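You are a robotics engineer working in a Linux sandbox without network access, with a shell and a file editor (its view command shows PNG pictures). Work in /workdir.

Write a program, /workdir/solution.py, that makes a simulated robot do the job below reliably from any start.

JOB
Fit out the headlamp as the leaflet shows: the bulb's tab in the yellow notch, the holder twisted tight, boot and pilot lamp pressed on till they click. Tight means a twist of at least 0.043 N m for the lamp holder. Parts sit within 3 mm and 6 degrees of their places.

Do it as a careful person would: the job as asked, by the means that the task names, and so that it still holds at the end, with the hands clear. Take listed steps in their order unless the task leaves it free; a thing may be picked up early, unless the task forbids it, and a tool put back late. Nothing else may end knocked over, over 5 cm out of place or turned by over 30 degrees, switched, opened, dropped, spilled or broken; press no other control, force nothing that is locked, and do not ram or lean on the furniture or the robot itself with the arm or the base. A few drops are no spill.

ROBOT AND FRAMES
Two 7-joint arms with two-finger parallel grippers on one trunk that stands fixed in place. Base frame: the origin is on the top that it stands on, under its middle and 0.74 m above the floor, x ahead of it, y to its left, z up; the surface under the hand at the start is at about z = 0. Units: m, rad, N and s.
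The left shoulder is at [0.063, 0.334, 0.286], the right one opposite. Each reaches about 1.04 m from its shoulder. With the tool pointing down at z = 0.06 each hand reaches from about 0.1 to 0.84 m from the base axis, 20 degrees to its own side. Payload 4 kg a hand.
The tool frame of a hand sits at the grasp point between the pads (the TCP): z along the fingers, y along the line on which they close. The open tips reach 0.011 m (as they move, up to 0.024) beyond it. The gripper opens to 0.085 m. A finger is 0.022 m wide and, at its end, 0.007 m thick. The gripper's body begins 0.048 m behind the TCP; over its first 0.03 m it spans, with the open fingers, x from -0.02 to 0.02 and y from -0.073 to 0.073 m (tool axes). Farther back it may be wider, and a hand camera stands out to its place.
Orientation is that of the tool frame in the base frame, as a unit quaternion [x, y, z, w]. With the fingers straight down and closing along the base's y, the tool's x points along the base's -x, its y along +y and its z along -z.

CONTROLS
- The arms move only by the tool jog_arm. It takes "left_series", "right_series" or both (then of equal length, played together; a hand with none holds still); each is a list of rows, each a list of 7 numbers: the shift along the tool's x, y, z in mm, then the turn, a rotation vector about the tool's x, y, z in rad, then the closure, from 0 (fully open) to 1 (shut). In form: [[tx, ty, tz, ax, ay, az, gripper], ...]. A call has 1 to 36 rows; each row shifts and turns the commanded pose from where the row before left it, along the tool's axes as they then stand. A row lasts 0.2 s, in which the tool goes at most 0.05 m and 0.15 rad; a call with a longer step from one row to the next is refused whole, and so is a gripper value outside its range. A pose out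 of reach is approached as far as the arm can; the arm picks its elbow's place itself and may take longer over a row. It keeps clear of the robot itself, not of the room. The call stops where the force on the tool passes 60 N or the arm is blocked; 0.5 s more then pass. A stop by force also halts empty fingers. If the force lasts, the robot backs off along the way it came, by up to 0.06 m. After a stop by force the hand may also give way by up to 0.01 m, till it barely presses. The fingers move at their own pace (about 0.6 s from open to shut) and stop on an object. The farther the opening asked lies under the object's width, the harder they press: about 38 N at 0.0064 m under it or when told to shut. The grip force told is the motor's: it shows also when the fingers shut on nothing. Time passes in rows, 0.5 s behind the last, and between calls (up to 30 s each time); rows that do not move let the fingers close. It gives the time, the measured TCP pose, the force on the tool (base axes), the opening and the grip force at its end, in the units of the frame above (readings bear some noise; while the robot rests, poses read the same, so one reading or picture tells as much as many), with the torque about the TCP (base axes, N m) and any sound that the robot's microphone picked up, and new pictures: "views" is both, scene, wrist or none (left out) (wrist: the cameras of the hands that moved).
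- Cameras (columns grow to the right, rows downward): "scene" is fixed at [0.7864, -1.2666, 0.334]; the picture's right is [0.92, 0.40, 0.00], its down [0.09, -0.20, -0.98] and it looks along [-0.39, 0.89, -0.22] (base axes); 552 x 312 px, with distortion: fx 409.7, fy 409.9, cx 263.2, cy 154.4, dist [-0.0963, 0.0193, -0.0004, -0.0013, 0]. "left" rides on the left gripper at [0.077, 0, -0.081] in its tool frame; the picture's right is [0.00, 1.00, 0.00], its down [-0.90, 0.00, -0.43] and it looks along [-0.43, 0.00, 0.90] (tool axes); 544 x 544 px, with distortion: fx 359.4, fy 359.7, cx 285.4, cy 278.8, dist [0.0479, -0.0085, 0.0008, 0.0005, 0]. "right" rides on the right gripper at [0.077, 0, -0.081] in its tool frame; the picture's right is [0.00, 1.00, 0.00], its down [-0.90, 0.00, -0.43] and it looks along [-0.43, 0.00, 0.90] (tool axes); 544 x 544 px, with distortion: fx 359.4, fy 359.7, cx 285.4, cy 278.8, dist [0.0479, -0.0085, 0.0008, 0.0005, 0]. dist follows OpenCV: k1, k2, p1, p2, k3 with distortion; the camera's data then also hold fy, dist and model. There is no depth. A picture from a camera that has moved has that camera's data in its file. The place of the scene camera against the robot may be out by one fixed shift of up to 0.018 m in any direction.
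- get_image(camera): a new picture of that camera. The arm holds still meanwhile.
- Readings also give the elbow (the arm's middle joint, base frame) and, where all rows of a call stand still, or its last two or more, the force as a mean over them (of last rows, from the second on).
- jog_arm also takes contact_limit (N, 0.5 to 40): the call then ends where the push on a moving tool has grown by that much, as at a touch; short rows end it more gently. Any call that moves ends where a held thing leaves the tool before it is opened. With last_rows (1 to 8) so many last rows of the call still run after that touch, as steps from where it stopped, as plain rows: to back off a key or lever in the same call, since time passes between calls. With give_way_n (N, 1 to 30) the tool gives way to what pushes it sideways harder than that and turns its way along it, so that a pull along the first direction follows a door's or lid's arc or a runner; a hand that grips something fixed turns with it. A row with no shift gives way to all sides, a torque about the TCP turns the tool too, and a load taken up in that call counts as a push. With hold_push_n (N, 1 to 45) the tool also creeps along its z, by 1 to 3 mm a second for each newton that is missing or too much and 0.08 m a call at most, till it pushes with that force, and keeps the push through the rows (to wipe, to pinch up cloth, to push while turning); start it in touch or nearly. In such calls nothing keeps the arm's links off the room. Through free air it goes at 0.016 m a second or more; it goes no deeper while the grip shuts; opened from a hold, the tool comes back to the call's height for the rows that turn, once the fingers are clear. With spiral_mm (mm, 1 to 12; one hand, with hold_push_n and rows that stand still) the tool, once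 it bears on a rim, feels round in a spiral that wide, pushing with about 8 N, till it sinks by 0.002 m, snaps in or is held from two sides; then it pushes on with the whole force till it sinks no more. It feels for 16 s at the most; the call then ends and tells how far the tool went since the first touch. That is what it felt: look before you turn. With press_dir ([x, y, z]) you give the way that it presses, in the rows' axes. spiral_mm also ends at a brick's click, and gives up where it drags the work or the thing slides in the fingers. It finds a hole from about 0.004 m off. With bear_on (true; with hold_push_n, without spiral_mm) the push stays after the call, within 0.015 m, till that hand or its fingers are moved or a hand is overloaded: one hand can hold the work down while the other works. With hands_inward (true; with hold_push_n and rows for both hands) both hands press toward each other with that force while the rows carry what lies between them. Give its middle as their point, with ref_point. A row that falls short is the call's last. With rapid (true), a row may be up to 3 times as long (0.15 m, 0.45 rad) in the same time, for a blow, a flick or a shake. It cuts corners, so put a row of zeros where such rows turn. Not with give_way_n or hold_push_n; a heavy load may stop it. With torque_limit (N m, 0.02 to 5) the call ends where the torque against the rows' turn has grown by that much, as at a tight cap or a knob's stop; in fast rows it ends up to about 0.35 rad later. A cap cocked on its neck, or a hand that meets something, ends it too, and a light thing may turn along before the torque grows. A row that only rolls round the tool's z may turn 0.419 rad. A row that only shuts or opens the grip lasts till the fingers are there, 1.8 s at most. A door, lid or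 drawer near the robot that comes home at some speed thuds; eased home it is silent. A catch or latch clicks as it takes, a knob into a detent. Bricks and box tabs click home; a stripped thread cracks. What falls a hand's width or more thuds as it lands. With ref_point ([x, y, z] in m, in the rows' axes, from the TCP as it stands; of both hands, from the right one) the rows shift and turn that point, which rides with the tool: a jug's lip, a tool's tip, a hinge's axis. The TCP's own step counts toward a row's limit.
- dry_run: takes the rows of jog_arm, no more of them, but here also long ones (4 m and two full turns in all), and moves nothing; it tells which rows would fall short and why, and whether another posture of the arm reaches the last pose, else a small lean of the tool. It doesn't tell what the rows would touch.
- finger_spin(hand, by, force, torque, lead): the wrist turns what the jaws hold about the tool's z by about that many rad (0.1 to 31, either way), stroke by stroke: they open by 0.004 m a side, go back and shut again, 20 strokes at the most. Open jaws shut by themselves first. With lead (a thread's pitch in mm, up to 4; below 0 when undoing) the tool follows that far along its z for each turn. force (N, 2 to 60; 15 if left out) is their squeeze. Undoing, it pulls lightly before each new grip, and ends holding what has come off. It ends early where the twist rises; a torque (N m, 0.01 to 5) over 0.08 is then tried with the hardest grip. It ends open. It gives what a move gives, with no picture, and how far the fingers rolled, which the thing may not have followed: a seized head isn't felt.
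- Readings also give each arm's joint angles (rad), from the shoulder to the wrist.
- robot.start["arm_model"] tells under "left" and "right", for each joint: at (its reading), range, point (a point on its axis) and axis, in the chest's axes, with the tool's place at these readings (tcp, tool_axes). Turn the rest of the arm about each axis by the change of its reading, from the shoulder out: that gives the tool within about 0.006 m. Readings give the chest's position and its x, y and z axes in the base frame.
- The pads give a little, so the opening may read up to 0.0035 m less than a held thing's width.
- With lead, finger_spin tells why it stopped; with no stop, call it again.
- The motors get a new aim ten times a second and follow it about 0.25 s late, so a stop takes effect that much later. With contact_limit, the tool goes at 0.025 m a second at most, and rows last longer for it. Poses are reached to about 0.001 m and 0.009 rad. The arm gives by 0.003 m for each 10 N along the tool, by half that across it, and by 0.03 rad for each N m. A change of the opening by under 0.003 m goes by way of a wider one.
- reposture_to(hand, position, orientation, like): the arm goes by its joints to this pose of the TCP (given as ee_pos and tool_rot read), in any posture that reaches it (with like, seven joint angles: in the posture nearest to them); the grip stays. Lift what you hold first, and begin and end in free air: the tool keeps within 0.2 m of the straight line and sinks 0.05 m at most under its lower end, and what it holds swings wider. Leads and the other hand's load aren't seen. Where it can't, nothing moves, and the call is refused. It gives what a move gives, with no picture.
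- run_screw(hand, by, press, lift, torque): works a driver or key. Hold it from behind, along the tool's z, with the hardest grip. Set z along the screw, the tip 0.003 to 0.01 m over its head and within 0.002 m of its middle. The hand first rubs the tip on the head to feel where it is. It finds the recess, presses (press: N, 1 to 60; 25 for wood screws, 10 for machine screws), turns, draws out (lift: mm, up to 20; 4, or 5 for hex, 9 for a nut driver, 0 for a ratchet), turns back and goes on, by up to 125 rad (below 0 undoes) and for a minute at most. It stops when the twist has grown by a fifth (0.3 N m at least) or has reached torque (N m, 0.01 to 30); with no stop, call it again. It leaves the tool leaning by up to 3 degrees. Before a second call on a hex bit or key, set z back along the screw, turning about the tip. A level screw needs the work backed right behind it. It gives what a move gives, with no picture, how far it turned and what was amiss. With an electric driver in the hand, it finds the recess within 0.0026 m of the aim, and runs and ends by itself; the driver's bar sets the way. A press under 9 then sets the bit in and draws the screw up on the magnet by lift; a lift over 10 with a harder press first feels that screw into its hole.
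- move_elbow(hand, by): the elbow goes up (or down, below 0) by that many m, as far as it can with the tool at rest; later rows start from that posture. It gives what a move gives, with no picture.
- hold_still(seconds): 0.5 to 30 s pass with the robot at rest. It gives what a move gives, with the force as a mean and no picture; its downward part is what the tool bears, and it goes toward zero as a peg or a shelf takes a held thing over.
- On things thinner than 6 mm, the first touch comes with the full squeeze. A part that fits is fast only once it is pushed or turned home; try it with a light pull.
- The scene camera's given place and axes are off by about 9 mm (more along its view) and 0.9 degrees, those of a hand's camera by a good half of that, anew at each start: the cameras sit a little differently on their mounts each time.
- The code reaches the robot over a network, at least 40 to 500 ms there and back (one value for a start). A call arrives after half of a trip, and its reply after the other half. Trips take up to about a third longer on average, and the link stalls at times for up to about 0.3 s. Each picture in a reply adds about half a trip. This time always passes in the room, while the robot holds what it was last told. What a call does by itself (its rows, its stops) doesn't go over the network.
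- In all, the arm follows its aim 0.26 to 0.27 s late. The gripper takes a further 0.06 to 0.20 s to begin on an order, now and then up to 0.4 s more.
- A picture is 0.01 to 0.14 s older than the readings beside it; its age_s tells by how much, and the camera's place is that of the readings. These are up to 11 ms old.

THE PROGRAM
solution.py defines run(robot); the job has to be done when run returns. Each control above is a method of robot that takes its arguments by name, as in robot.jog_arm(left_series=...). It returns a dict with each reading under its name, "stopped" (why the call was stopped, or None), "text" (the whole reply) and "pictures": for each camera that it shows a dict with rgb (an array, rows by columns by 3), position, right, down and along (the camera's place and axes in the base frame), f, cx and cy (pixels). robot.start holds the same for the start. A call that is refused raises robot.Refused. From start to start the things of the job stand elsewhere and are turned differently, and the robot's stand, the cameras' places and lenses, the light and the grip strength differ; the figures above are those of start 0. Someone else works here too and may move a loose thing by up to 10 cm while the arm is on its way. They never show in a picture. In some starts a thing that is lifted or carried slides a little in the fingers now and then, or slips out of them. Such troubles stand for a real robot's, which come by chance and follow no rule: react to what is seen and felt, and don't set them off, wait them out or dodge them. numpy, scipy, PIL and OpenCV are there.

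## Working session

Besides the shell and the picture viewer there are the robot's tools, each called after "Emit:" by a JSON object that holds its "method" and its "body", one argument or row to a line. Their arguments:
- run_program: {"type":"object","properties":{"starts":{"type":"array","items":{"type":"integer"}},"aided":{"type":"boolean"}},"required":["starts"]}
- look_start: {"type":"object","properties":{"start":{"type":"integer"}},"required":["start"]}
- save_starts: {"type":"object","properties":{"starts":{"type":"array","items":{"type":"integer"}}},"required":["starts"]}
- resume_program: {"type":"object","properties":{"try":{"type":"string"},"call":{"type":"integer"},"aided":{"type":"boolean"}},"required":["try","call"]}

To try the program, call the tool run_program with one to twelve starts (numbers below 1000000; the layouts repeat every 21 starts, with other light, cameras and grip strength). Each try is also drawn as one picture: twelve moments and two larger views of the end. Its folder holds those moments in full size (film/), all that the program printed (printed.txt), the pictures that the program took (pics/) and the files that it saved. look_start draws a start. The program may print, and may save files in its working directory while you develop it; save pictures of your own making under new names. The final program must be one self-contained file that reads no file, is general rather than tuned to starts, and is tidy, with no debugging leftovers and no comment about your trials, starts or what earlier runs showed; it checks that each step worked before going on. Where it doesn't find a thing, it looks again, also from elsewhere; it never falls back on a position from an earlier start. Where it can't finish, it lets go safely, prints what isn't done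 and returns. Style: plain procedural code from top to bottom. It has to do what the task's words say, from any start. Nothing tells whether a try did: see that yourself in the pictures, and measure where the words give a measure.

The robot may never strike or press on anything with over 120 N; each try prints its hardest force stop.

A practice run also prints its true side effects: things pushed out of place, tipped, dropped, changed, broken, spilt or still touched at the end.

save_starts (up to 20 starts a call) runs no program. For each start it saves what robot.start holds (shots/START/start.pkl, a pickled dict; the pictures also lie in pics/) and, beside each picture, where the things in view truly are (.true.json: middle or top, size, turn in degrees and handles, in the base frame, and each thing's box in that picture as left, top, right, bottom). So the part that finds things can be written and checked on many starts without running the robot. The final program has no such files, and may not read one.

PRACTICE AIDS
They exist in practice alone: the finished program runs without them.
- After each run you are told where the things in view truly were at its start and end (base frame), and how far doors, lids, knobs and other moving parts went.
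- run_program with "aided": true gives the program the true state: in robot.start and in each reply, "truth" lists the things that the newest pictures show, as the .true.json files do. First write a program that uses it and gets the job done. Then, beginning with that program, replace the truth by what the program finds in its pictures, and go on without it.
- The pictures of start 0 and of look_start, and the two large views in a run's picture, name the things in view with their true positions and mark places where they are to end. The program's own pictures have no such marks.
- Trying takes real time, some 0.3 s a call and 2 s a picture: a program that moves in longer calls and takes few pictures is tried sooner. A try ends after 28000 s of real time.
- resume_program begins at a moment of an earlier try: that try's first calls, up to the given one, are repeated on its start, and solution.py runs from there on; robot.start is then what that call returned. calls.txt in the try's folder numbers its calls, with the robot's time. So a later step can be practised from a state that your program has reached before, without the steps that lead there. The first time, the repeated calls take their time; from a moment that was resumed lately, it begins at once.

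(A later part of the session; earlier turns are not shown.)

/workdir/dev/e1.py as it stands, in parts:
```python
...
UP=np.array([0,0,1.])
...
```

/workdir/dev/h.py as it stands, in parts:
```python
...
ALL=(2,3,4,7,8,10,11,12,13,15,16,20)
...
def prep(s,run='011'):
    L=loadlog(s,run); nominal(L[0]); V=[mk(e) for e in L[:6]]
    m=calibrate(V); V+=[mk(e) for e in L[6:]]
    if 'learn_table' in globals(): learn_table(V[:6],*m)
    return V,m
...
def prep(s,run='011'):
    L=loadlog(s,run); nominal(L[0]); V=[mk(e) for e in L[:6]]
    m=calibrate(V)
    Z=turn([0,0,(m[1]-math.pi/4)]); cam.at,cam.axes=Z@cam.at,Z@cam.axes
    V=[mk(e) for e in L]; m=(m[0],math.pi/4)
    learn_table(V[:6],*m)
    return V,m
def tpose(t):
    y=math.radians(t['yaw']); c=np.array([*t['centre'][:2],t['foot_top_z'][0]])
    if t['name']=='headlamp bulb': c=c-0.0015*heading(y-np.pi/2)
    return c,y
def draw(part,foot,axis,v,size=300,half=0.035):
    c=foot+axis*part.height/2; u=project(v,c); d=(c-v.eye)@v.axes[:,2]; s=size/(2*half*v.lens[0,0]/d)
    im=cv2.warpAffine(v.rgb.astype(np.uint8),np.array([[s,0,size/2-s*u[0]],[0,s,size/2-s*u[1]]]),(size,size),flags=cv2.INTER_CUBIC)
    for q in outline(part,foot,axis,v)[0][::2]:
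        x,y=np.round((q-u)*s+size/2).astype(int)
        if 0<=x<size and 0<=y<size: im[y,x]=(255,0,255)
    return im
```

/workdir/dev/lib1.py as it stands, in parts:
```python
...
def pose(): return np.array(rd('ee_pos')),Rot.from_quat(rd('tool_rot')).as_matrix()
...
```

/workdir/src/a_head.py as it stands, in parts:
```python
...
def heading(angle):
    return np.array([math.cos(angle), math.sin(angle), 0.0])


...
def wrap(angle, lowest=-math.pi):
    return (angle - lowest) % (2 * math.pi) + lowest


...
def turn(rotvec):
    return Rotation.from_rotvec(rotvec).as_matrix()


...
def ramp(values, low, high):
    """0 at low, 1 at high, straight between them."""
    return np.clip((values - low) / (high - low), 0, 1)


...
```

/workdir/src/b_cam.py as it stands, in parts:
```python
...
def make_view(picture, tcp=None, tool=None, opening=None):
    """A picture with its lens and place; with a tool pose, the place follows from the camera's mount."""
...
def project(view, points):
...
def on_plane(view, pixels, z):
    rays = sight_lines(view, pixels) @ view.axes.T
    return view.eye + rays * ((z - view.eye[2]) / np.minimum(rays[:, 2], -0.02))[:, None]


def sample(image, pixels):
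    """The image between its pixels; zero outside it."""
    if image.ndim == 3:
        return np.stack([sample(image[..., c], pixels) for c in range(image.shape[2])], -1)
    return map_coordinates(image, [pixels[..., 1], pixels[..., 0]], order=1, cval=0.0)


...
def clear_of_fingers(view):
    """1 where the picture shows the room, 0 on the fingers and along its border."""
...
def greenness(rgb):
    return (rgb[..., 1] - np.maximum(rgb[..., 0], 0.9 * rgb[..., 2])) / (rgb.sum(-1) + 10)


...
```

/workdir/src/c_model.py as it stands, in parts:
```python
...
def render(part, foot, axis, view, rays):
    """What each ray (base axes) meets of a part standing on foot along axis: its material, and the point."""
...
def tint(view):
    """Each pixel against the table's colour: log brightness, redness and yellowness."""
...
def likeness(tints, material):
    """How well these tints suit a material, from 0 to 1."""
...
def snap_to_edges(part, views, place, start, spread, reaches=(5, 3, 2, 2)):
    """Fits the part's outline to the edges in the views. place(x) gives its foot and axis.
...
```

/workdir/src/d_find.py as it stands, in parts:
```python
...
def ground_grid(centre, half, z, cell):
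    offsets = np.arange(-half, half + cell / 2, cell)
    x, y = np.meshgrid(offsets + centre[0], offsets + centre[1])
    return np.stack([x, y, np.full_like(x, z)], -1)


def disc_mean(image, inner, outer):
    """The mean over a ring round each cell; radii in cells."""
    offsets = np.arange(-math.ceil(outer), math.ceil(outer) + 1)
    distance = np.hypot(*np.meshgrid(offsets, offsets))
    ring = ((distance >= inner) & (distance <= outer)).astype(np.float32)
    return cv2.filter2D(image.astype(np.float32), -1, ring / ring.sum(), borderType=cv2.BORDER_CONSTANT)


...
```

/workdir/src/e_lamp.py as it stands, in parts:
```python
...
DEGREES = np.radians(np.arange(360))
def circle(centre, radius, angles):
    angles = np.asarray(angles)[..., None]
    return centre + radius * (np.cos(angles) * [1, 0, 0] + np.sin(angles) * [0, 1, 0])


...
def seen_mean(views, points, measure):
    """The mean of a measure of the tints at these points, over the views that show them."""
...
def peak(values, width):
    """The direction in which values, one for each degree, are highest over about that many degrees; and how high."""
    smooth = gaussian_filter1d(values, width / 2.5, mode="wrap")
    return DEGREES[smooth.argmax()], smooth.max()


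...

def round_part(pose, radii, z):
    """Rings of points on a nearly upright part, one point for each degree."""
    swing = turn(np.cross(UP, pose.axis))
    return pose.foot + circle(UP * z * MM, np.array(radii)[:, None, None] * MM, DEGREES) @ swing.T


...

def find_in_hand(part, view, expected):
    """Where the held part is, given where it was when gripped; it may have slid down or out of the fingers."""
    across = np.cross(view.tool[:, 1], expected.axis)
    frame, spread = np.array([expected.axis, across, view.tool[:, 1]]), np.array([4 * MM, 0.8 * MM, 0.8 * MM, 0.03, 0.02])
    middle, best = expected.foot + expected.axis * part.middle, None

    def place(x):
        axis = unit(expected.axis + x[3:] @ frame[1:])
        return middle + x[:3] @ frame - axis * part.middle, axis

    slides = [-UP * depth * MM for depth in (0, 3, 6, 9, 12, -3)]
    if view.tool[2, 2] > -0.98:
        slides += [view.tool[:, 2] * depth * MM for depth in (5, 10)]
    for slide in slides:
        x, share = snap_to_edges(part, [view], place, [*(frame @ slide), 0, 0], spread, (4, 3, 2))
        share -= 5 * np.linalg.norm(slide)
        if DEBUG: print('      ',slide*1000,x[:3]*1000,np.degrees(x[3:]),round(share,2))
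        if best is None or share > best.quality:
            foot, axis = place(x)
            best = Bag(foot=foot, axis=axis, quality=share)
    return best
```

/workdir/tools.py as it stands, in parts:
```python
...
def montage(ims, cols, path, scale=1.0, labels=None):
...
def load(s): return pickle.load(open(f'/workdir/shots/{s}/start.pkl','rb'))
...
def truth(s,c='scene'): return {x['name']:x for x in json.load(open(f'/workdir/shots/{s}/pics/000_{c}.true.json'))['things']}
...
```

View /workdir/tmp/turn.png

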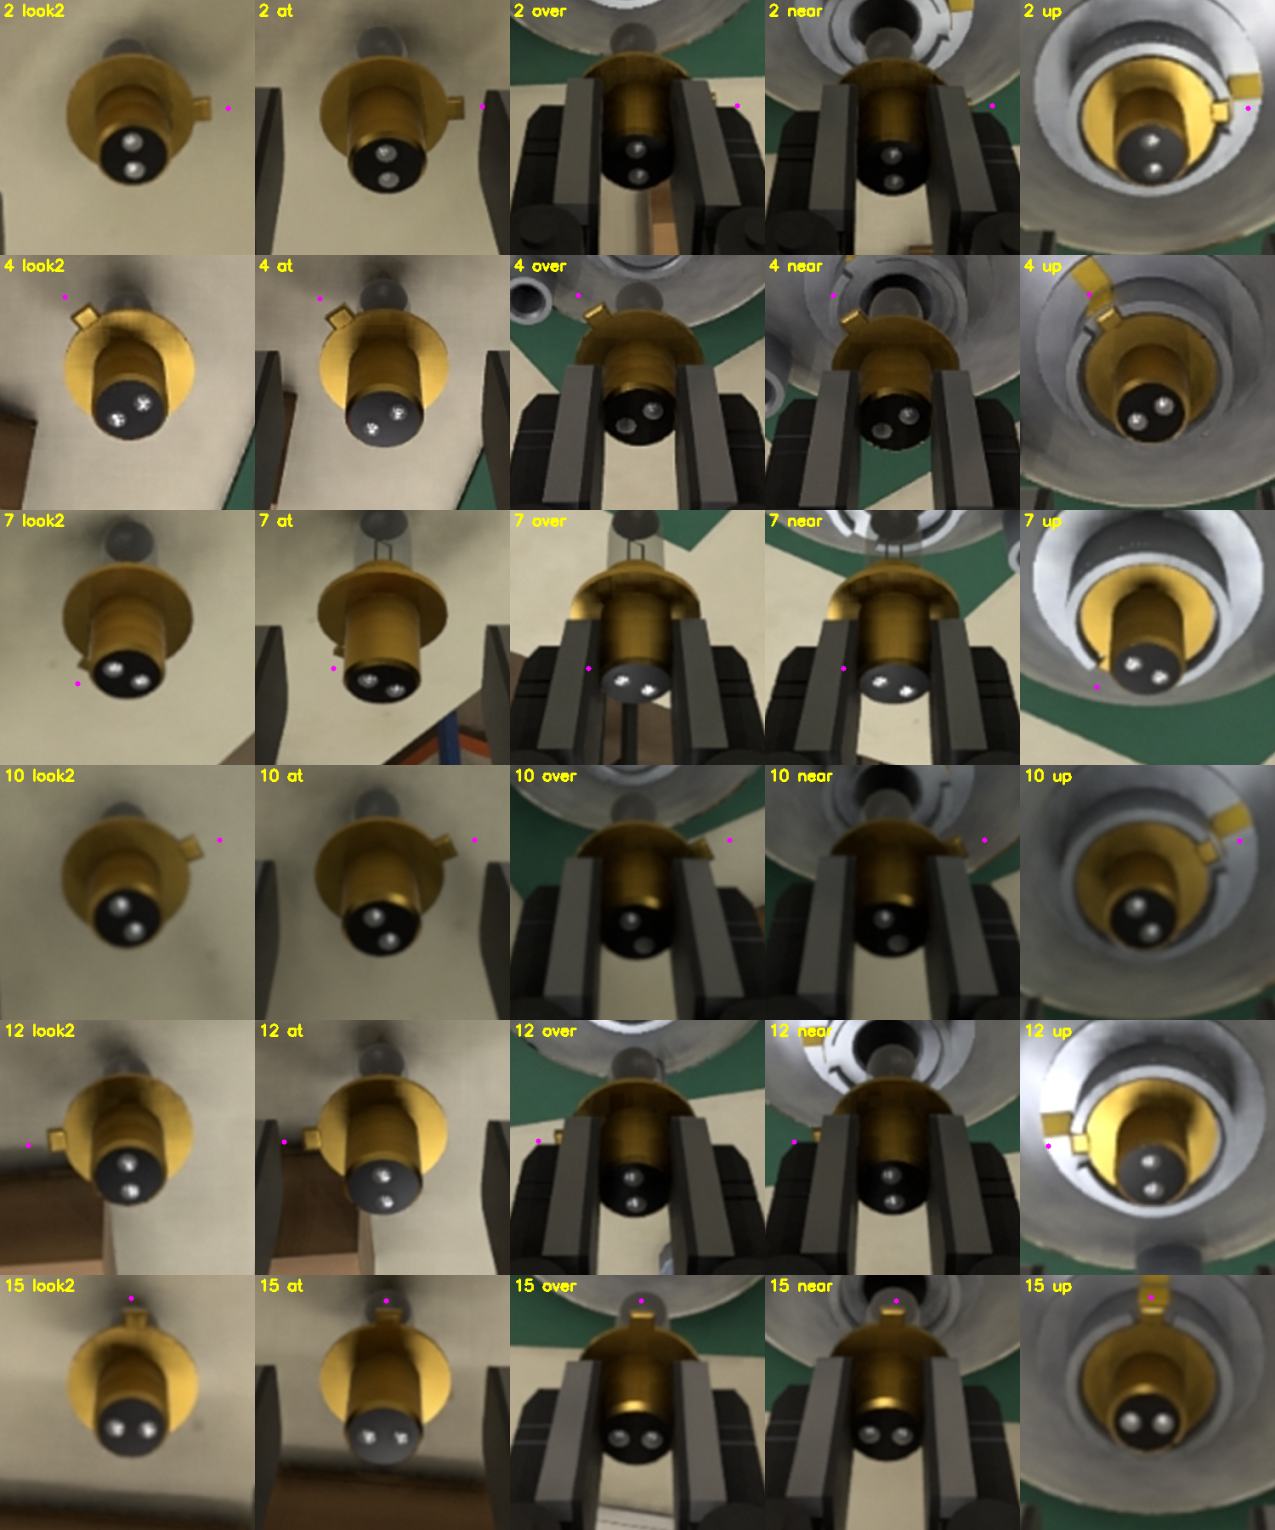

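```bash
cd /workdir; python - <<'E'
import re
s=open('src/e_lamp.py').read()
a=s.index('def round_part'); b=s.index('def find_in_hand')
new='''def on_part(pose, points):
    """Base-frame places of points given from the foot of a nearly upright part."""
    return pose.foot + points @ turn(np.cross(UP, pose.axis)).T


def contacts_line(views, pose):
    """The direction of the line through the two contacts on the bulb's cap."""
    cell, half = 0.25 * MM, 8 * MM
    grid = ground_grid([0, 0], half, 52 * MM, cell)
    light = seen_mean(views, on_part(pose, grid), lambda tints: tints[..., 0])
    on_cap = np.hypot(grid[..., 0], grid[..., 1]) < 5.5 * MM
    dark = np.percentile(light[on_cap], 30)
    bright = ramp(light, dark + 0.1, dark + 0.5)
    spots = disc_mean(bright, 0, 1.9 * MM / cell) - 0.5 * disc_mean(bright, 2.2 * MM / cell, 2.8 * MM / cell)
    middles = ground_grid([0, 0], 1.25 * MM, 0, cell).reshape(-1, 1, 3)
    pair = sample(spots, (circle(middles, 3.3 * MM, DEGREES)[..., :2] + half) / cell)
    return peak((pair + np.roll(pair, 180, 1)).max(0), 12)[0]


def bulb_turn(views, pose, expected=None):
    """The direction of the bulb's tab, which lies across its contacts; None where that is in doubt."""
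    points = on_part(pose, circle(UP * 36 * MM, np.array([14.8, 15.4, 16])[:, None, None] * MM, DEGREES))
    brass, seen = np.zeros(360), np.zeros(360)
    for view in views:
        pixels = project(view, points)
        hidden = render(BULB, pose.foot, pose.axis, view, (points - view.eye).reshape(-1, 3))[0] == BRASS
        clear = sample(clear_of_fingers(view), pixels) * ~hidden.reshape(3, 360)
        brass += (likeness(sample(tint(view), pixels), BRASS) * clear).mean(0)
        seen += clear.mean(0)
    direction = contacts_line(views, pose) + math.pi / 2
    if expected is None:
        evidence = gaussian_filter1d(2 * brass - seen, 4, mode="wrap")
        here, opposite = (evidence[round(math.degrees(direction) + side) % 360] for side in (0, 180))
        if DEBUG: print('      tab',round(here,2),round(opposite,2))
        if abs(here - opposite) < 0.4:
            return None
        expected = direction if here > opposite else direction + math.pi
    direction = expected + wrap(2 * (direction - expected)) / 2
    close = np.abs(wrap(DEGREES - direction)) < 0.35
    tab, height = peak(close * brass / (seen + 0.01), 14)
    flanks = (brass / (seen + 0.01))[np.abs(np.abs(wrap(DEGREES - tab)) - 0.3) < 0.05].max()
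    if DEBUG: print('      tab',round(height,2),round(flanks,2),round(seen[close].min(),2),round(np.degrees(wrap(tab-direction))))
    if seen[close].min() > 0.6 and height > 0.5 and flanks < 0.3:
        direction += 0.7 * wrap(tab - direction)
    return direction


def holder_turn(views, pose):
    """The direction of the holder's red terminal; the green one follows a third of a turn later."""
    return None


'''
open('src/e_lamp.py','w').write(s[:a]+new+s[b:])
E
cat > dev/t_turn2.py <<'E'
exec(open('/workdir/dev/h.py').read())
E=[];F=[]
for s in ALL:
    V,m=prep(s); out=[]
    for v in V:
        if not v.name.startswith('headlamp bulb/') or v.name.split('/')[1] not in('look1','look2','at','over','near','open','up'): continue
        t=v.T['headlamp bulb']
        if t['tilt']>10: continue
        c,y=tpose(t); 
        x,sh=snap_to_edges(BULB,[v],lambda x:(c+[*x,0],UP),[0,0],np.array([.002,.002])); pose=Bag(foot=c+[*x,0],axis=UP)
        cl=contacts_line([v],pose); e1=np.degrees(wrap(2*(cl-y))/2)
        free=v.name.split('/')[1] in('look1','look2','at')
        d=bulb_turn([v],pose,None if free else y-np.pi/2+0.3); e2=None if d is None else round(np.degrees(wrap(d-y+np.pi/2)))
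        out.append('%s %.0f/%s'%(v.name.split('/')[1],e1,e2)); E.append(e1); F+=[] if e2 is None else [e2]
    print(s,' | '.join(out))
print(np.mean(E),np.std(E),np.mean(F),np.std(F))
E
python dev/t_turn2.py
```

```text
2 look1 2/2 | look2 0/2 | at 0/3 | over -1/-1 | near -1/-1 | near 0/0 | open 0/0 | up 1/1
3 
4 look1 -1/-2 | look2 -1/-2 | at 0/0 | over 1/-2 | near 1/-1 | near 1/-1 | open 0/-1 | up 0/-1
7 look1 1/-179 | look2 0/-2 | at -2/None | over 1/1 | near 1/1 | near 0/0 | open 1/1 | up 0/0
8 look1 -3/-3 | look2 -2/-2 | at -3/-3 | over 84/84 | near -4/-4 | near 82/82 | open -2/-2 | up -1/1
10 look1 0/1 | look2 -1/2 | at -1/2 | over -2/-2 | near -2/-2 | near -2/-2 | open -1/-1 | up -1/2
11 look1 0/0
12 look1 -1/-2 | look2 -1/-2 | at 0/-3 | over 2/2 | near 1/1 | near 2/2 | open 0/0 | up 0/0
13 look1 0/0 | look2 0/0 | at 0/0 | over 1/1 | near 1/1 | near 1/1 | open 1/1 | up 0/-1
15 look1 -1/-2 | look2 -1/-1 | at -1/-1 | over -2/-2 | near 65/65 | near -2/-2 | open -1/-1 | up -1/-1
16 look1 0/-1 | look2 0/1 | at 0/0 | over 0/0 | near 0/0 | near -1/-1 | open 3/3 | up 1/4
20 look1 0/-2 | look2 -1/-2 | at 0/0 | over 4/4 | near 4/4 | near 4/4 | open -2/1 | up 1/0
2.7283950617284023 14.729673037598067 0.525 25.066897993170198
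```

```bash
cd /workdir; cat > dev/t_turn3.py <<'E'
exec(open('/workdir/dev/h.py').read())
DEBUG=True
ims=[];lab=[]
for s,nms in ((7,('look1','at')),(8,('over','near')),(15,('near',)),(20,('over',))):
    DEBUG=False; V,m=prep(s); DEBUG=True
    for v in V:
        if v.name.startswith('headlamp bulb/') and v.name.split('/')[1] in nms:
            c,y=tpose(v.T['headlamp bulb'])
            x,sh=snap_to_edges(BULB,[v],lambda x:(c+[*x,0],UP),[0,0],np.array([.002,.002])); pose=Bag(foot=c+[*x,0],axis=UP)
            print(s,v.name,x*1000,sh); bulb_turn([v],pose)
            ims.append(draw(BULB,pose.foot,UP,v)); lab.append('%d %s'%(s,v.name[14:]))
            grid = ground_grid([0, 0], 0.008, 52 * MM, 0.00025); light=seen_mean([v],on_part(pose,grid),lambda t:t[...,0])
            ims.append(cv2.resize((ramp(light,-2.5,0.5)*255).astype(np.uint8),(300,300))); lab.append('')
montage(ims,6,'/workdir/tmp/turn.png',labels=lab,scale=0.7)
E
python dev/t_turn3.py
```

```text
7 headlamp bulb/look1 [ 0.49 -0.29] 0.8472632
      tab -1.0 -0.57
      tab 0.27 0.43 1.0 9
7 headlamp bulb/at [0.38 0.08] 0.7972781
      tab -0.25 0.01
8 headlamp bulb/over [-0.07  0.92] 0.6225575
      tab -0.15 0.64
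      tab 0.91 0.33 0.0 -1
8 headlamp bulb/near [ 0.35 -0.85] 0.75036955
      tab 0.22 0.0
8 headlamp bulb/near [0.19 1.01] 0.6660227
      tab -0.32 0.64
      tab 0.92 0.4 0.0 2
15 headlamp bulb/near [ 1.15 -0.23] 0.6718982
      tab 0.0 0.0
15 headlamp bulb/near [-1.02 -0.41] 0.9403569
      tab 0.96 -1.0
      tab 0.91 0.31 1.0 0
20 headlamp bulb/over [ 0.39 -0.06] 0.74736214
      tab 0.56 -0.0
      tab 0.89 0.07 0.0 -6
```

View /workdir/tmp/turn.png

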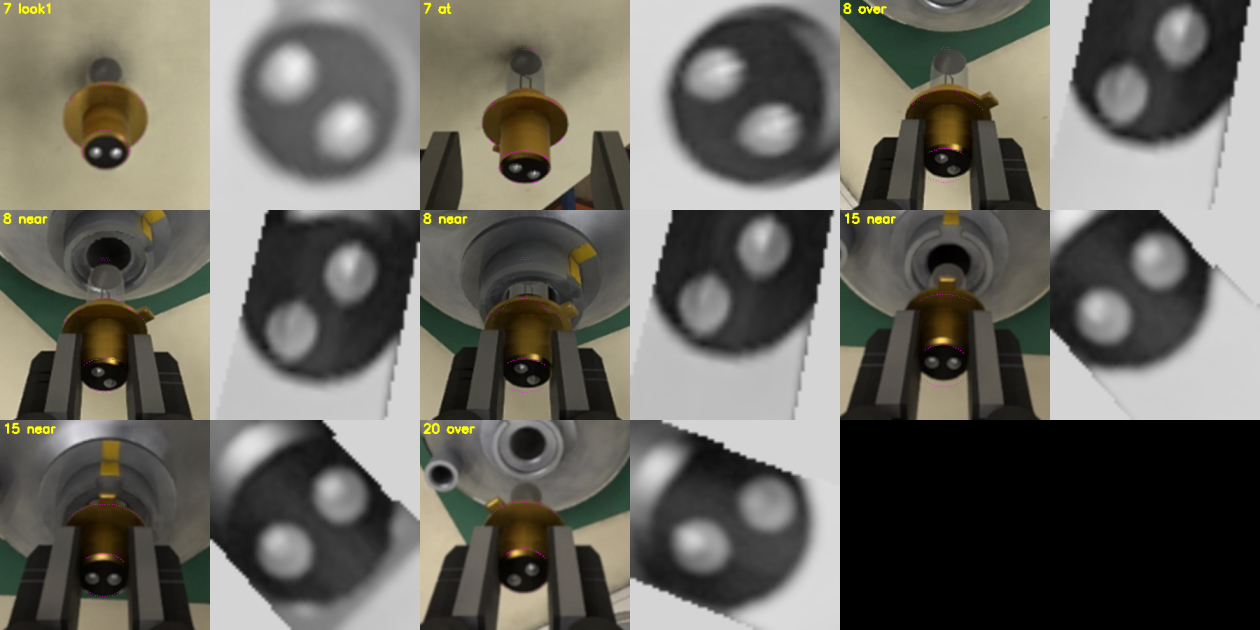

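```bash
cd /workdir; python - <<'E'
s=open('src/e_lamp.py').read()
a=s.index('def contacts_line'); b=s.index('def bulb_turn')
new='''def contacts_line(views, pose):
    """The direction of the line through the two contacts on the bulb's cap."""
    cell, half, score = 0.25 * MM, 11 * MM, np.zeros(360)
    grid = ground_grid([0, 0], half, 52 * MM, cell)
    pairs = (circle(ground_grid([0, 0], 3 * MM, 0, cell).reshape(-1, 1, 3), 3.3 * MM, DEGREES)[..., :2] + half) / cell
    for view in views:
        light = sample(tint(view)[..., 0], project(view, on_part(pose, grid)))
        dark = np.percentile(light[np.hypot(grid[..., 0], grid[..., 1]) < 5.5 * MM], 30)
        bright = ramp(light, dark + 0.1, dark + 0.6)
        spots = sample(disc_mean(bright, 0, 1.9 * MM / cell) - disc_mean(bright, 2.3 * MM / cell, 3 * MM / cell), pairs)
        score += np.minimum(spots, np.roll(spots, 180, 1)).max(0)
    return peak(score, 12)[0]


'''
s=s[:a]+new+s[b:]
s=s.replace('''        hidden = render(BULB, pose.foot, pose.axis, view, (points - view.eye).reshape(-1, 3))[0] == BRASS
''','''        material, places = render(BULB, pose.foot, pose.axis, view, (points - view.eye).reshape(-1, 3))
        hidden = (material > GLASS) & ((places - pose.foot) @ pose.axis > BULB.middle / 2)
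''')
open('src/e_lamp.py','w').write(s)
E
time python dev/t_turn2.py; cat > dev/t_turn4.py <<'E'
exec(open('/workdir/dev/h.py').read())
ims=[];lab=[]
for s in (2,4,7,10,12):
    V,m=prep(s)
    for nm in ('look1','look2','at','over','loose'):
        vs=[v for v in V if v.name=='lamp holder/'+nm]
        v=vs[-1]
        c,y=tpose(v.T['lamp holder'])
        cc=c+UP*0.03; u=project(v,cc); d=(cc-v.eye)@v.axes[:,2]; size=300; sc=size/(2*0.026*v.lens[0,0]/d)
        im=cv2.warpAffine(v.rgb.astype(np.uint8),np.array([[sc,0,size/2-sc*u[0]],[0,sc,size/2-sc*u[1]]]),(size,size),flags=cv2.INTER_CUBIC)
        q=project(v,c+UP*0.031+heading(y)*0.017); x,yy=np.round((q-u)*sc+size/2).astype(int); cv2.circle(im,(x,yy),3,(255,0,255),-1)
        ims.append(im); lab.append('%d %s'%(s,nm))
montage(ims,5,'/workdir/tmp/turn.png',labels=lab,scale=0.85)
E
python dev/t_turn4.py
```

```text
2 look1 2/2 | look2 1/2 | at 1/3 | over 0/0 | near 0/0 | near 1/1 | open 1/1 | up 1/1
3 
4 look1 -1/-2 | look2 -1/-2 | at -1/-1 | over 0/-2 | near 1/-1 | near 1/-1 | open 0/-1 | up -1/-1
7 look1 0/0 | look2 1/1 | at -1/None | over 2/2 | near 2/2 | near 0/0 | open 1/1 | up 1/1
8 look1 -3/-3 | look2 -1/-1 | at -3/-3 | over -3/-3 | near -4/-4 | near -3/-3 | open 0/0 | up -1/1
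10 look1 1/1 | look2 0/2 | at 1/3 | over -2/-2 | near -2/-2 | near -2/-2 | open -1/-1 | up 0/2
11 look1 0/0
12 look1 -1/-2 | look2 -1/-2 | at -1/-3 | over 2/2 | near 1/1 | near 1/1 | open 0/0 | up 0/0
13 look1 0/0 | look2 0/0 | at 0/0 | over 1/1 | near 0/0 | near 0/0 | open 0/0 | up 0/-1
15 look1 -1/-2 | look2 -1/-1 | at -1/-1 | over -2/-2 | near -2/-2 | near -1/-1 | open 0/0 | up 0/0
16 look1 1/-1 | look2 1/2 | at 0/0 | over -1/-1 | near -1/-1 | near -1/-1 | open 0/0 | up 0/3
20 look1 0/-2 | look2 0/-1 | at 0/0 | over 2/2 | near 3/3 | near 3/3 | open 1/2 | up 1/0
-0.11111111111110594 1.3425606637327274 -0.1625 1.6541141889240898
real	0m21.796s
user	0m21.071s
sys	0m0.740s
```

View /workdir/tmp/turn.png

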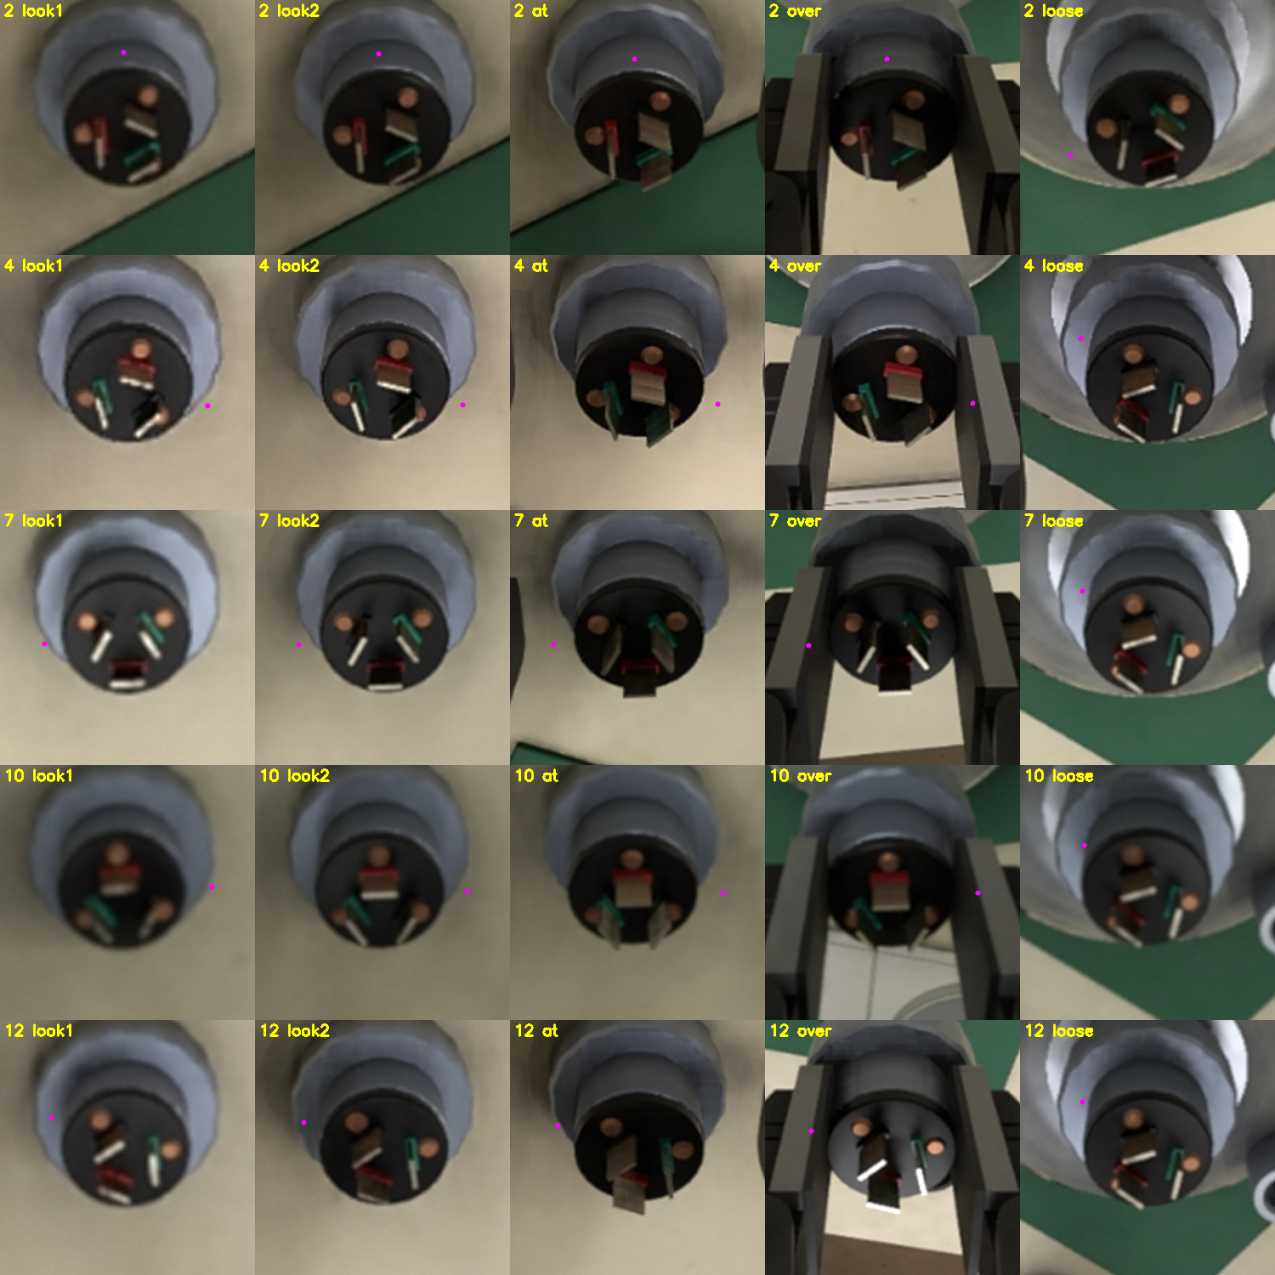

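```bash
cd /workdir; python - <<'E'
s=open('src/e_lamp.py').read()
a=s.index('def bulb_turn'); b=s.index('def find_in_hand')
new='''def bulb_turn(views, pose, expected=None):
    """The direction of the bulb's tab, which lies across its contacts; None where its side is in doubt."""
    direction = contacts_line(views, pose) + math.pi / 2
    if expected is not None:
        return expected + wrap(2 * (direction - expected)) / 2
    angles = direction + np.array([0, math.pi])[:, None] + np.radians([-5, -2, 2, 5])
    points = on_part(pose, circle(UP * 36 * MM, np.array([14.8, 15.4, 16])[:, None, None, None] * MM, angles))
    evidence = np.zeros(2)
    for view in views:
        pixels = project(view, points)
        material, places = render(BULB, pose.foot, pose.axis, view, (points - view.eye).reshape(-1, 3))
        hidden = (material > GLASS) & ((places - pose.foot) @ pose.axis > BULB.middle / 2)
        clear = sample(clear_of_fingers(view), pixels) * ~hidden.reshape(points.shape[:-1])
        evidence += ((2 * likeness(sample(tint(view), pixels), BRASS) - 1) * clear).mean((0, 2))
    if DEBUG: print('      tab',evidence)
    return None if np.ptp(evidence) < 0.6 else direction + math.pi * evidence.argmax()


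def holder_turn(views, pose, expected=None):
    """The direction of the holder's red terminal. A rivet stands by each of the three; green follows red."""
    def ring(radii, z, measure):
        return seen_mean(views, on_part(pose, circle(UP * z * MM, np.array(radii)[:, None, None] * MM, DEGREES)), measure).mean(0)

    rivets = ring((8.5, 9.5, 10.5), 31.3, lambda tints: ramp(tints[..., 1], 0.08, 0.3) * ramp(tints[..., 2], 0.0, 0.12))
    direction = peak(rivets + np.roll(rivets, 120) + np.roll(rivets, 240), 16)[0]
    if expected is not None:
        return expected + wrap(3 * (direction - expected)) / 3
    redness = gaussian_filter1d(ring((5, 6, 7), 32, lambda tints: tints[..., 1]), 15, mode="wrap")
    thirds = (round(math.degrees(direction)) + np.arange(0, 360, 120)) % 360
    if DEBUG: print('      red',redness[thirds])
    return DEGREES[thirds[(redness[thirds] - 2 * np.roll(redness[thirds], -1)).argmax()]]


'''
open('src/e_lamp.py','w').write(s[:a]+new+s[b:])
E
cat > dev/t_turn5.py <<'E'
exec(open('/workdir/dev/h.py').read())
E=[]
for s in ALL:
    V,m=prep(s); out=[]
    for v in V:
        if not v.name.startswith('lamp holder/') or v.name.split('/')[1] not in('look1','look2','at','over','near','loose','up'): continue
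        t=v.T['lamp holder']
        if t['tilt']>10: continue
        c,y=tpose(t); 
        x,sh=snap_to_edges(HOLDER,[v],lambda x:(c+[*x,0],UP),[0,0],np.array([.002,.002])); pose=Bag(foot=c+[*x,0],axis=UP)
        d=holder_turn([v],pose); e=np.degrees(wrap(d-y-np.pi/2)); E.append(e)
        out.append('%s %.0f'%(v.name.split('/')[1],e))
    print(s,' | '.join(out))
print(np.median(E),np.std(E))
E
python dev/t_turn5.py;  python dev/t_turn2.py
```

```text
2 look1 0 | look2 1 | at -2 | over -1 | near -1 | near -1 | loose 1 | up 0
3 look1 0 | look2 -1 | at -1 | over -2 | near 1 | near 2 | loose -1 | up -1
4 look1 1 | look2 1 | at 5 | over 4 | near 3 | near 3 | loose 0 | up -2
7 look1 0 | look2 0 | at 1 | over -1 | near 0 | near -1 | loose -1 | up -2
8 look1 0 | look2 0 | at 2 | over 0 | near 0 | near 0 | loose -1 | up -2
10 look1 0 | look2 -2 | look2 -1 | at 0 | over -1 | near -1 | near -1 | loose -1 | up -2
11 look1 -1 | look2 0 | at -5
12 look1 1 | look2 1 | look2 1 | at 0 | over 0 | near 0 | near -1 | loose -1 | up -3
13 look1 -1 | look2 -20 | look2 0 | look2 -1 | at 0 | over 4 | near 0 | near 0 | loose -1 | up -2
15 look1 -1 | look2 -1 | at -1 | over 1 | near 0 | near 0 | loose 0 | up 0
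16 look1 1 | look2 1 | at 1 | over 2 | near -1 | near -22 | loose -1 | up -3
20 look1 0 | look2 0 | at -1 | over 0 | near -1 | near -1 | loose 0 | up -2
0.0 3.3264823409335778
2 look1 2/None | look2 1/1 | at 1/1 | over 0/0 | near 0/0 | near 1/1 | open 1/1 | up 1/1
3 
4 look1 -1/-1 | look2 -1/-1 | at -1/-1 | over 0/0 | near 1/1 | near 1/1 | open 0/0 | up -1/-1
7 look1 0/None | look2 1/1 | at -1/None | over 2/2 | near 2/2 | near 0/0 | open 1/1 | up 1/1
8 look1 -3/-3 | look2 -1/-1 | at -3/-3 | over -3/-3 | near -4/-4 | near -3/-3 | open 0/0 | up -1/-1
10 look1 1/1 | look2 0/0 | at 1/1 | over -2/-2 | near -2/-2 | near -2/-2 | open -1/-1 | up 0/0
11 look1 0/0
12 look1 -1/-1 | look2 -1/-1 | at -1/-1 | over 2/2 | near 1/1 | near 1/1 | open 0/0 | up 0/0
13 look1 0/0 | look2 0/0 | at 0/0 | over 1/1 | near 0/0 | near 0/0 | open 0/0 | up 0/0
15 look1 -1/-1 | look2 -1/-1 | at -1/-1 | over -2/-2 | near -2/-2 | near -1/-1 | open 0/0 | up 0/0
16 look1 1/1 | look2 1/1 | at 0/0 | over -1/-1 | near -1/-1 | near -1/-1 | open 0/0 | up 0/0
20 look1 0/0 | look2 0/0 | at 0/0 | over 2/2 | near 3/3 | near 3/3 | open 1/1 | up 1/1
-0.11111111111110594 1.3425606637327274 -0.1282051282051282 1.3431590619188505
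```

```bash
cd /workdir; cat > dev/t_scene.py <<'E'
exec(open('/workdir/dev/h.py').read())
ims=[];lab=[]
for s in list(range(25))+[44,45]:
    S=load(s); H=truth(s)['headlamp']['centre']; out=[]
    for name,pic in S['pictures'].items():
        v=make_view(pic)
        green=(cv2.GaussianBlur(greenness(v.rgb),(0,0),0.8)>0.045).astype(np.uint8)
        for o in cv2.findContours(green,cv2.RETR_EXTERNAL,cv2.CHAIN_APPROX_NONE)[0]:
            if len(o)<60: continue
            p=on_plane(v,o[:,0],MAT_TOP)[:,:2].astype(np.float32); b=cv2.minAreaRect(p)
            m=np.zeros_like(green); cv2.drawContours(m,[o],0,1,-1); col=np.median(v.rgb[(m*green)>0],0)
            out.append('%s e(%.0f,%.0f) %.0fx%.0f b/g %.2f'%(name[0],(b[0][0]-H[0])*1000,(b[0][1]-H[1])*1000,b[1][0]*1000,b[1][1]*1000,col[2]/col[1]))
    print(s,' | '.join(out))
    if s in(2,3,5,9,14,23): ims.append(S['pictures']['scene']['rgb']); lab.append(s)
montage(ims,2,'tmp/a.png',1,lab)
print({k:(v if k!='pictures' else '') for k,v in S.items() if k not in('text',)})
E
python dev/t_scene.py
```

```text
0 s e(-2,-13) 184x187 b/g 0.81 | r e(354,-259) 169x37 b/g 0.83 | r e(-7,3) 189x188 b/g 0.80
1 s e(1,-13) 190x192 b/g 0.80 | r e(368,-256) 145x36 b/g 0.80 | r e(227,-396) 48x14 b/g 0.81 | r e(0,-6) 188x187 b/g 0.78 | l e(15,109) 23x59 b/g 0.76
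2 s e(289,316) 30x281 b/g 0.81 | s e(5,-5) 189x181 b/g 0.79 | l e(344,266) 32x156 b/g 0.83 | l e(-5,11) 186x186 b/g 0.76
3 s e(317,-288) 321x33 b/g 0.87 | s e(-10,7) 196x193 b/g 0.79 | r e(352,-268) 179x36 b/g 0.80 | r e(-1,-5) 190x189 b/g 0.78
4 s e(1,-13) 191x187 b/g 0.79 | s e(252,-367) 139x31 b/g 0.87 | s e(377,-258) 143x41 b/g 0.87 | r e(274,-351) 120x28 b/g 0.85 | r e(7,-1) 187x188 b/g 0.80 | l e(18,113) 36x94 b/g 0.79
5 s e(325,-300) 326x34 b/g 0.83 | s e(-2,-14) 191x186 b/g 0.76 | r e(356,-258) 163x36 b/g 0.81 | r e(-7,1) 187x187 b/g 0.77
6 s e(355,-244) 255x36 b/g 0.82 | s e(21,55) 193x195 b/g 0.78 | r e(427,-220) 32x46 b/g 0.75 | r e(369,-276) 118x14 b/g 0.75 | r e(233,-409) 35x11 b/g 0.75 | r e(-8,7) 195x195 b/g 0.74 | l e(18,119) 24x61 b/g 0.74
7 s e(372,-230) 141x25 b/g 0.78 | s e(-10,-1) 190x188 b/g 0.79 | r e(384,-258) 145x39 b/g 0.80 | r e(235,-402) 55x14 b/g 0.80 | r e(-1,-3) 191x190 b/g 0.77 | l e(17,115) 24x60 b/g 0.77
8 s e(315,-318) 306x32 b/g 0.82 | s e(-1,-31) 179x182 b/g 0.78 | r e(385,-232) 81x36 b/g 0.79 | r e(231,-364) 96x15 b/g 0.83 | r e(-2,3) 186x185 b/g 0.78
9 s e(361,-285) 284x30 b/g 0.78 | s e(9,-17) 197x190 b/g 0.77 | r e(291,-345) 66x14 b/g 0.81 | r e(6,-4) 193x193 b/g 0.79
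10 s e(350,-313) 312x30 b/g 0.80 | s e(16,-38) 197x186 b/g 0.76 | s e(-995,1175) 156x104 b/g 0.94 | s e(-841,846) 542x666 b/g 0.92 | r e(6,1) 193x193 b/g 0.77
11 s e(417,-215) 117x30 b/g 0.82 | s e(26,-5) 194x188 b/g 0.80 | r e(388,-244) 110x40 b/g 0.80 | r e(235,-396) 53x13 b/g 0.81 | r e(-3,-4) 192x192 b/g 0.77 | l e(19,113) 24x64 b/g 0.79
12 s e(-27,-22) 187x192 b/g 0.78 | r e(352,-264) 167x37 b/g 0.81 | r e(-9,-0) 188x190 b/g 0.80 | l e(17,113) 38x95 b/g 0.76
13 s e(315,-341) 298x38 b/g 0.82 | s e(-9,-44) 186x187 b/g 0.78 | r e(270,-364) 146x32 b/g 0.83 | r e(5,-8) 188x188 b/g 0.79 | l e(21,101) 34x87 b/g 0.78
14 s e(-10,-27) 192x187 b/g 0.80 | r e(385,-233) 75x35 b/g 0.77 | r e(236,-365) 98x20 b/g 0.79 | r e(-11,-1) 190x189 b/g 0.76 | l e(24,82) 59x148 b/g 0.77
15 s e(1,-8) 183x187 b/g 0.82 | r e(397,-251) 109x40 b/g 0.78 | r e(243,-394) 61x11 b/g 0.79 | r e(5,-6) 189x189 b/g 0.77 | l e(7,121) 23x59 b/g 0.77
16 s e(324,-304) 319x36 b/g 0.85 | s e(11,-11) 189x186 b/g 0.80 | r e(236,-375) 98x14 b/g 0.77 | r e(-3,5) 192x191 b/g 0.75
17 s e(-26,13) 194x199 b/g 0.83 | r e(361,-264) 185x37 b/g 0.84 | r e(-3,1) 191x190 b/g 0.80
18 s e(358,-252) 195x27 b/g 0.78 | s e(-17,6) 191x194 b/g 0.79 | r e(382,-235) 111x38 b/g 0.76 | r e(232,-378) 74x14 b/g 0.79 | r e(-3,1) 185x185 b/g 0.75
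19 s e(392,-243) 109x25 b/g 0.81 | s e(6,-27) 187x185 b/g 0.82 | r e(395,-232) 88x37 b/g 0.80 | r e(240,-380) 89x14 b/g 0.85 | r e(-4,1) 191x191 b/g 0.81
20 s e(-27,-10) 187x190 b/g 0.78 | r e(405,-223) 78x40 b/g 0.79 | r e(260,-339) 38x11 b/g 0.81 | r e(-7,7) 191x191 b/g 0.79
21 s e(417,-222) 98x25 b/g 0.73 | s e(13,1) 194x190 b/g 0.76 | r e(240,-351) 98x22 b/g 0.77 | r e(-7,3) 187x186 b/g 0.75
22 s e(345,-257) 302x31 b/g 0.80 | s e(-1,26) 200x194 b/g 0.79 | r e(399,-237) 93x39 b/g 0.80 | r e(238,-385) 74x15 b/g 0.83 | r e(4,0) 189x188 b/g 0.78
23 s e(271,311) 38x333 b/g 0.80 | s e(-51,-21) 202x198 b/g 0.76 | s e(-1117,-1281) 495x110 b/g 0.89 | s e(-1157,-934) 863x167 b/g 0.92 | l e(340,281) 33x193 b/g 0.82 | l e(-3,3) 189x189 b/g 0.76
24 s e(406,-221) 72x29 b/g 0.77 | s e(-4,-10) 197x200 b/g 0.81 | r e(393,-247) 100x36 b/g 0.81 | r e(246,-388) 89x14 b/g 0.84 | r e(6,-11) 188x188 b/g 0.81 | l e(10,108) 22x54 b/g 0.79
44 s e(299,332) 34x319 b/g 0.86 | s e(19,0) 185x186 b/g 0.82 | l e(363,273) 33x180 b/g 0.87 | l e(4,3) 191x192 b/g 0.80
45 s e(392,-251) 129x25 b/g 0.78 | s e(8,-31) 185x191 b/g 0.81 | r e(261,-349) 151x32 b/g 0.79 | r e(24,-97) 117x49 b/g 0.75 | r e(-75,-6) 75x90 b/g 0.76
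{'stopped': None, 'time_s': 0.0, 'left_ee_pos': [0.452, -0.0849, 0.3157], 'left_tool_rot': [0.0, 1.0, 0.0, 0.0], 'left_ft_force': [0.1, 0.0, -0.4], 'left_ft_torque': [0.0, 0.0, 0.0], 'left_opening': 0.0852, 'left_gripper_force': 0.1, 'left_joint angles': [0.895, 0.654, 0.194, 0.904, -0.117, 1.593, 2.398], 'left_elbow': [0.2242, 0.1309, 0.62], 'right_ee_pos': [0.2082, -0.7816, 0.2866], 'right_tool_rot': [0.0, 1.0, 0.0, 0.0], 'right_ft_force': [0.2, 0.3, 0.4], 'right_ft_torque': [-0.01, 0.02, 0.01], 'right_opening': 0.0854, 'right_gripper_force': 0.1, 'right_joint angles': [-0.986, 0.428, 0.419, 1.407, -0.173, 1.344, -1.731], 'right_elbow': [0.1537, -0.4809, 0.6691], 'chest position': [-0.0001, -0.0, 0.2858], 'chest axes': [[1.0, 0.0, 0.0], [0.0, 1.0, 0.0], [0.0, 0.0, 1.0]], 'pictures': '', 'arm_model': {'left': {'at': [0.89483, 0.65432, 0.19286, 0.90338, -0.11694, 1.59279, 2.39791], 'range': [[-3.05433, 3.05433], [-2.19911, 2.19911], [-3.05433, 3.05433], [0.03491, 2.53073], [-3.05433, 3.05433], [-2.04204, 2.04204], [-3.05433, 3.05433]], 'point': [[0.06, 0.33, -0.1283], [0.0642, 0.3334, 0.0], [0.1493, 0.2375, 0.167], [0.2251, 0.1329, 0.3331], [0.3742, -0.0129, 0.337], [0.452, -0.0847, 0.3393], [0.4519, -0.0848, 0.1718]], 'axis': [[0.0, 0.0, -1.0], [0.7801, 0.6256, 0.0], [0.3808, -0.4748, 0.7934], [0.6705, 0.7327, 0.1167], [0.7358, -0.6769, 0.022], [0.677, 0.736, 0.0], [0.0, 0.0, -1.0]], 'slides': [False, False, False, False, False, False, False], 'tcp': [0.4519, -0.0848, 0.0298], 'tool_axes': [[-1.0, 0.0001, 0.0], [0.0001, 1.0, 0.0], [0.0, 0.0, -1.0]]}, 'right': {'at': [-0.98576, 0.42708, 0.41853, 1.40639, -0.17366, 1.34443, -1.73189], 'range': [[-3.05433, 3.05433], [-2.19911, 2.19911], [-3.05433, 3.05433], [0.03491, 2.53073], [-3.05433, 3.05433], [-2.04204, 2.04204], [-3.05433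, 3.05433]], 'point': [[0.06, -0.33, -0.1283], [0.0555, -0.333, 0.0], [0.0983, -0.4091, 0.1915], [0.1526, -0.4805, 0.3819], [0.1914, -0.6798, 0.3341], [0.2081, -0.7816, 0.3103], [0.2083, -0.7816, 0.1429]], 'axis': [[0.0, 0.0, 1.0], [0.8337, 0.5523, 0.0], [-0.2288, 0.3454, -0.9102], [0.966, 0.1963, -0.1683], [-0.1563, 0.9619, 0.2244], [0.9871, 0.1604, 0.0], [0.0, 0.0001, 1.0]], 'slides': [False, False, False, False, False, False, False], 'tcp': [0.2083, -0.7817, 0.0008], 'tool_axes': [[-1.0, 0.0, 0.0], [0.0, 1.0, -0.0001], [0.0, -0.0001, -1.0]]}}}
```

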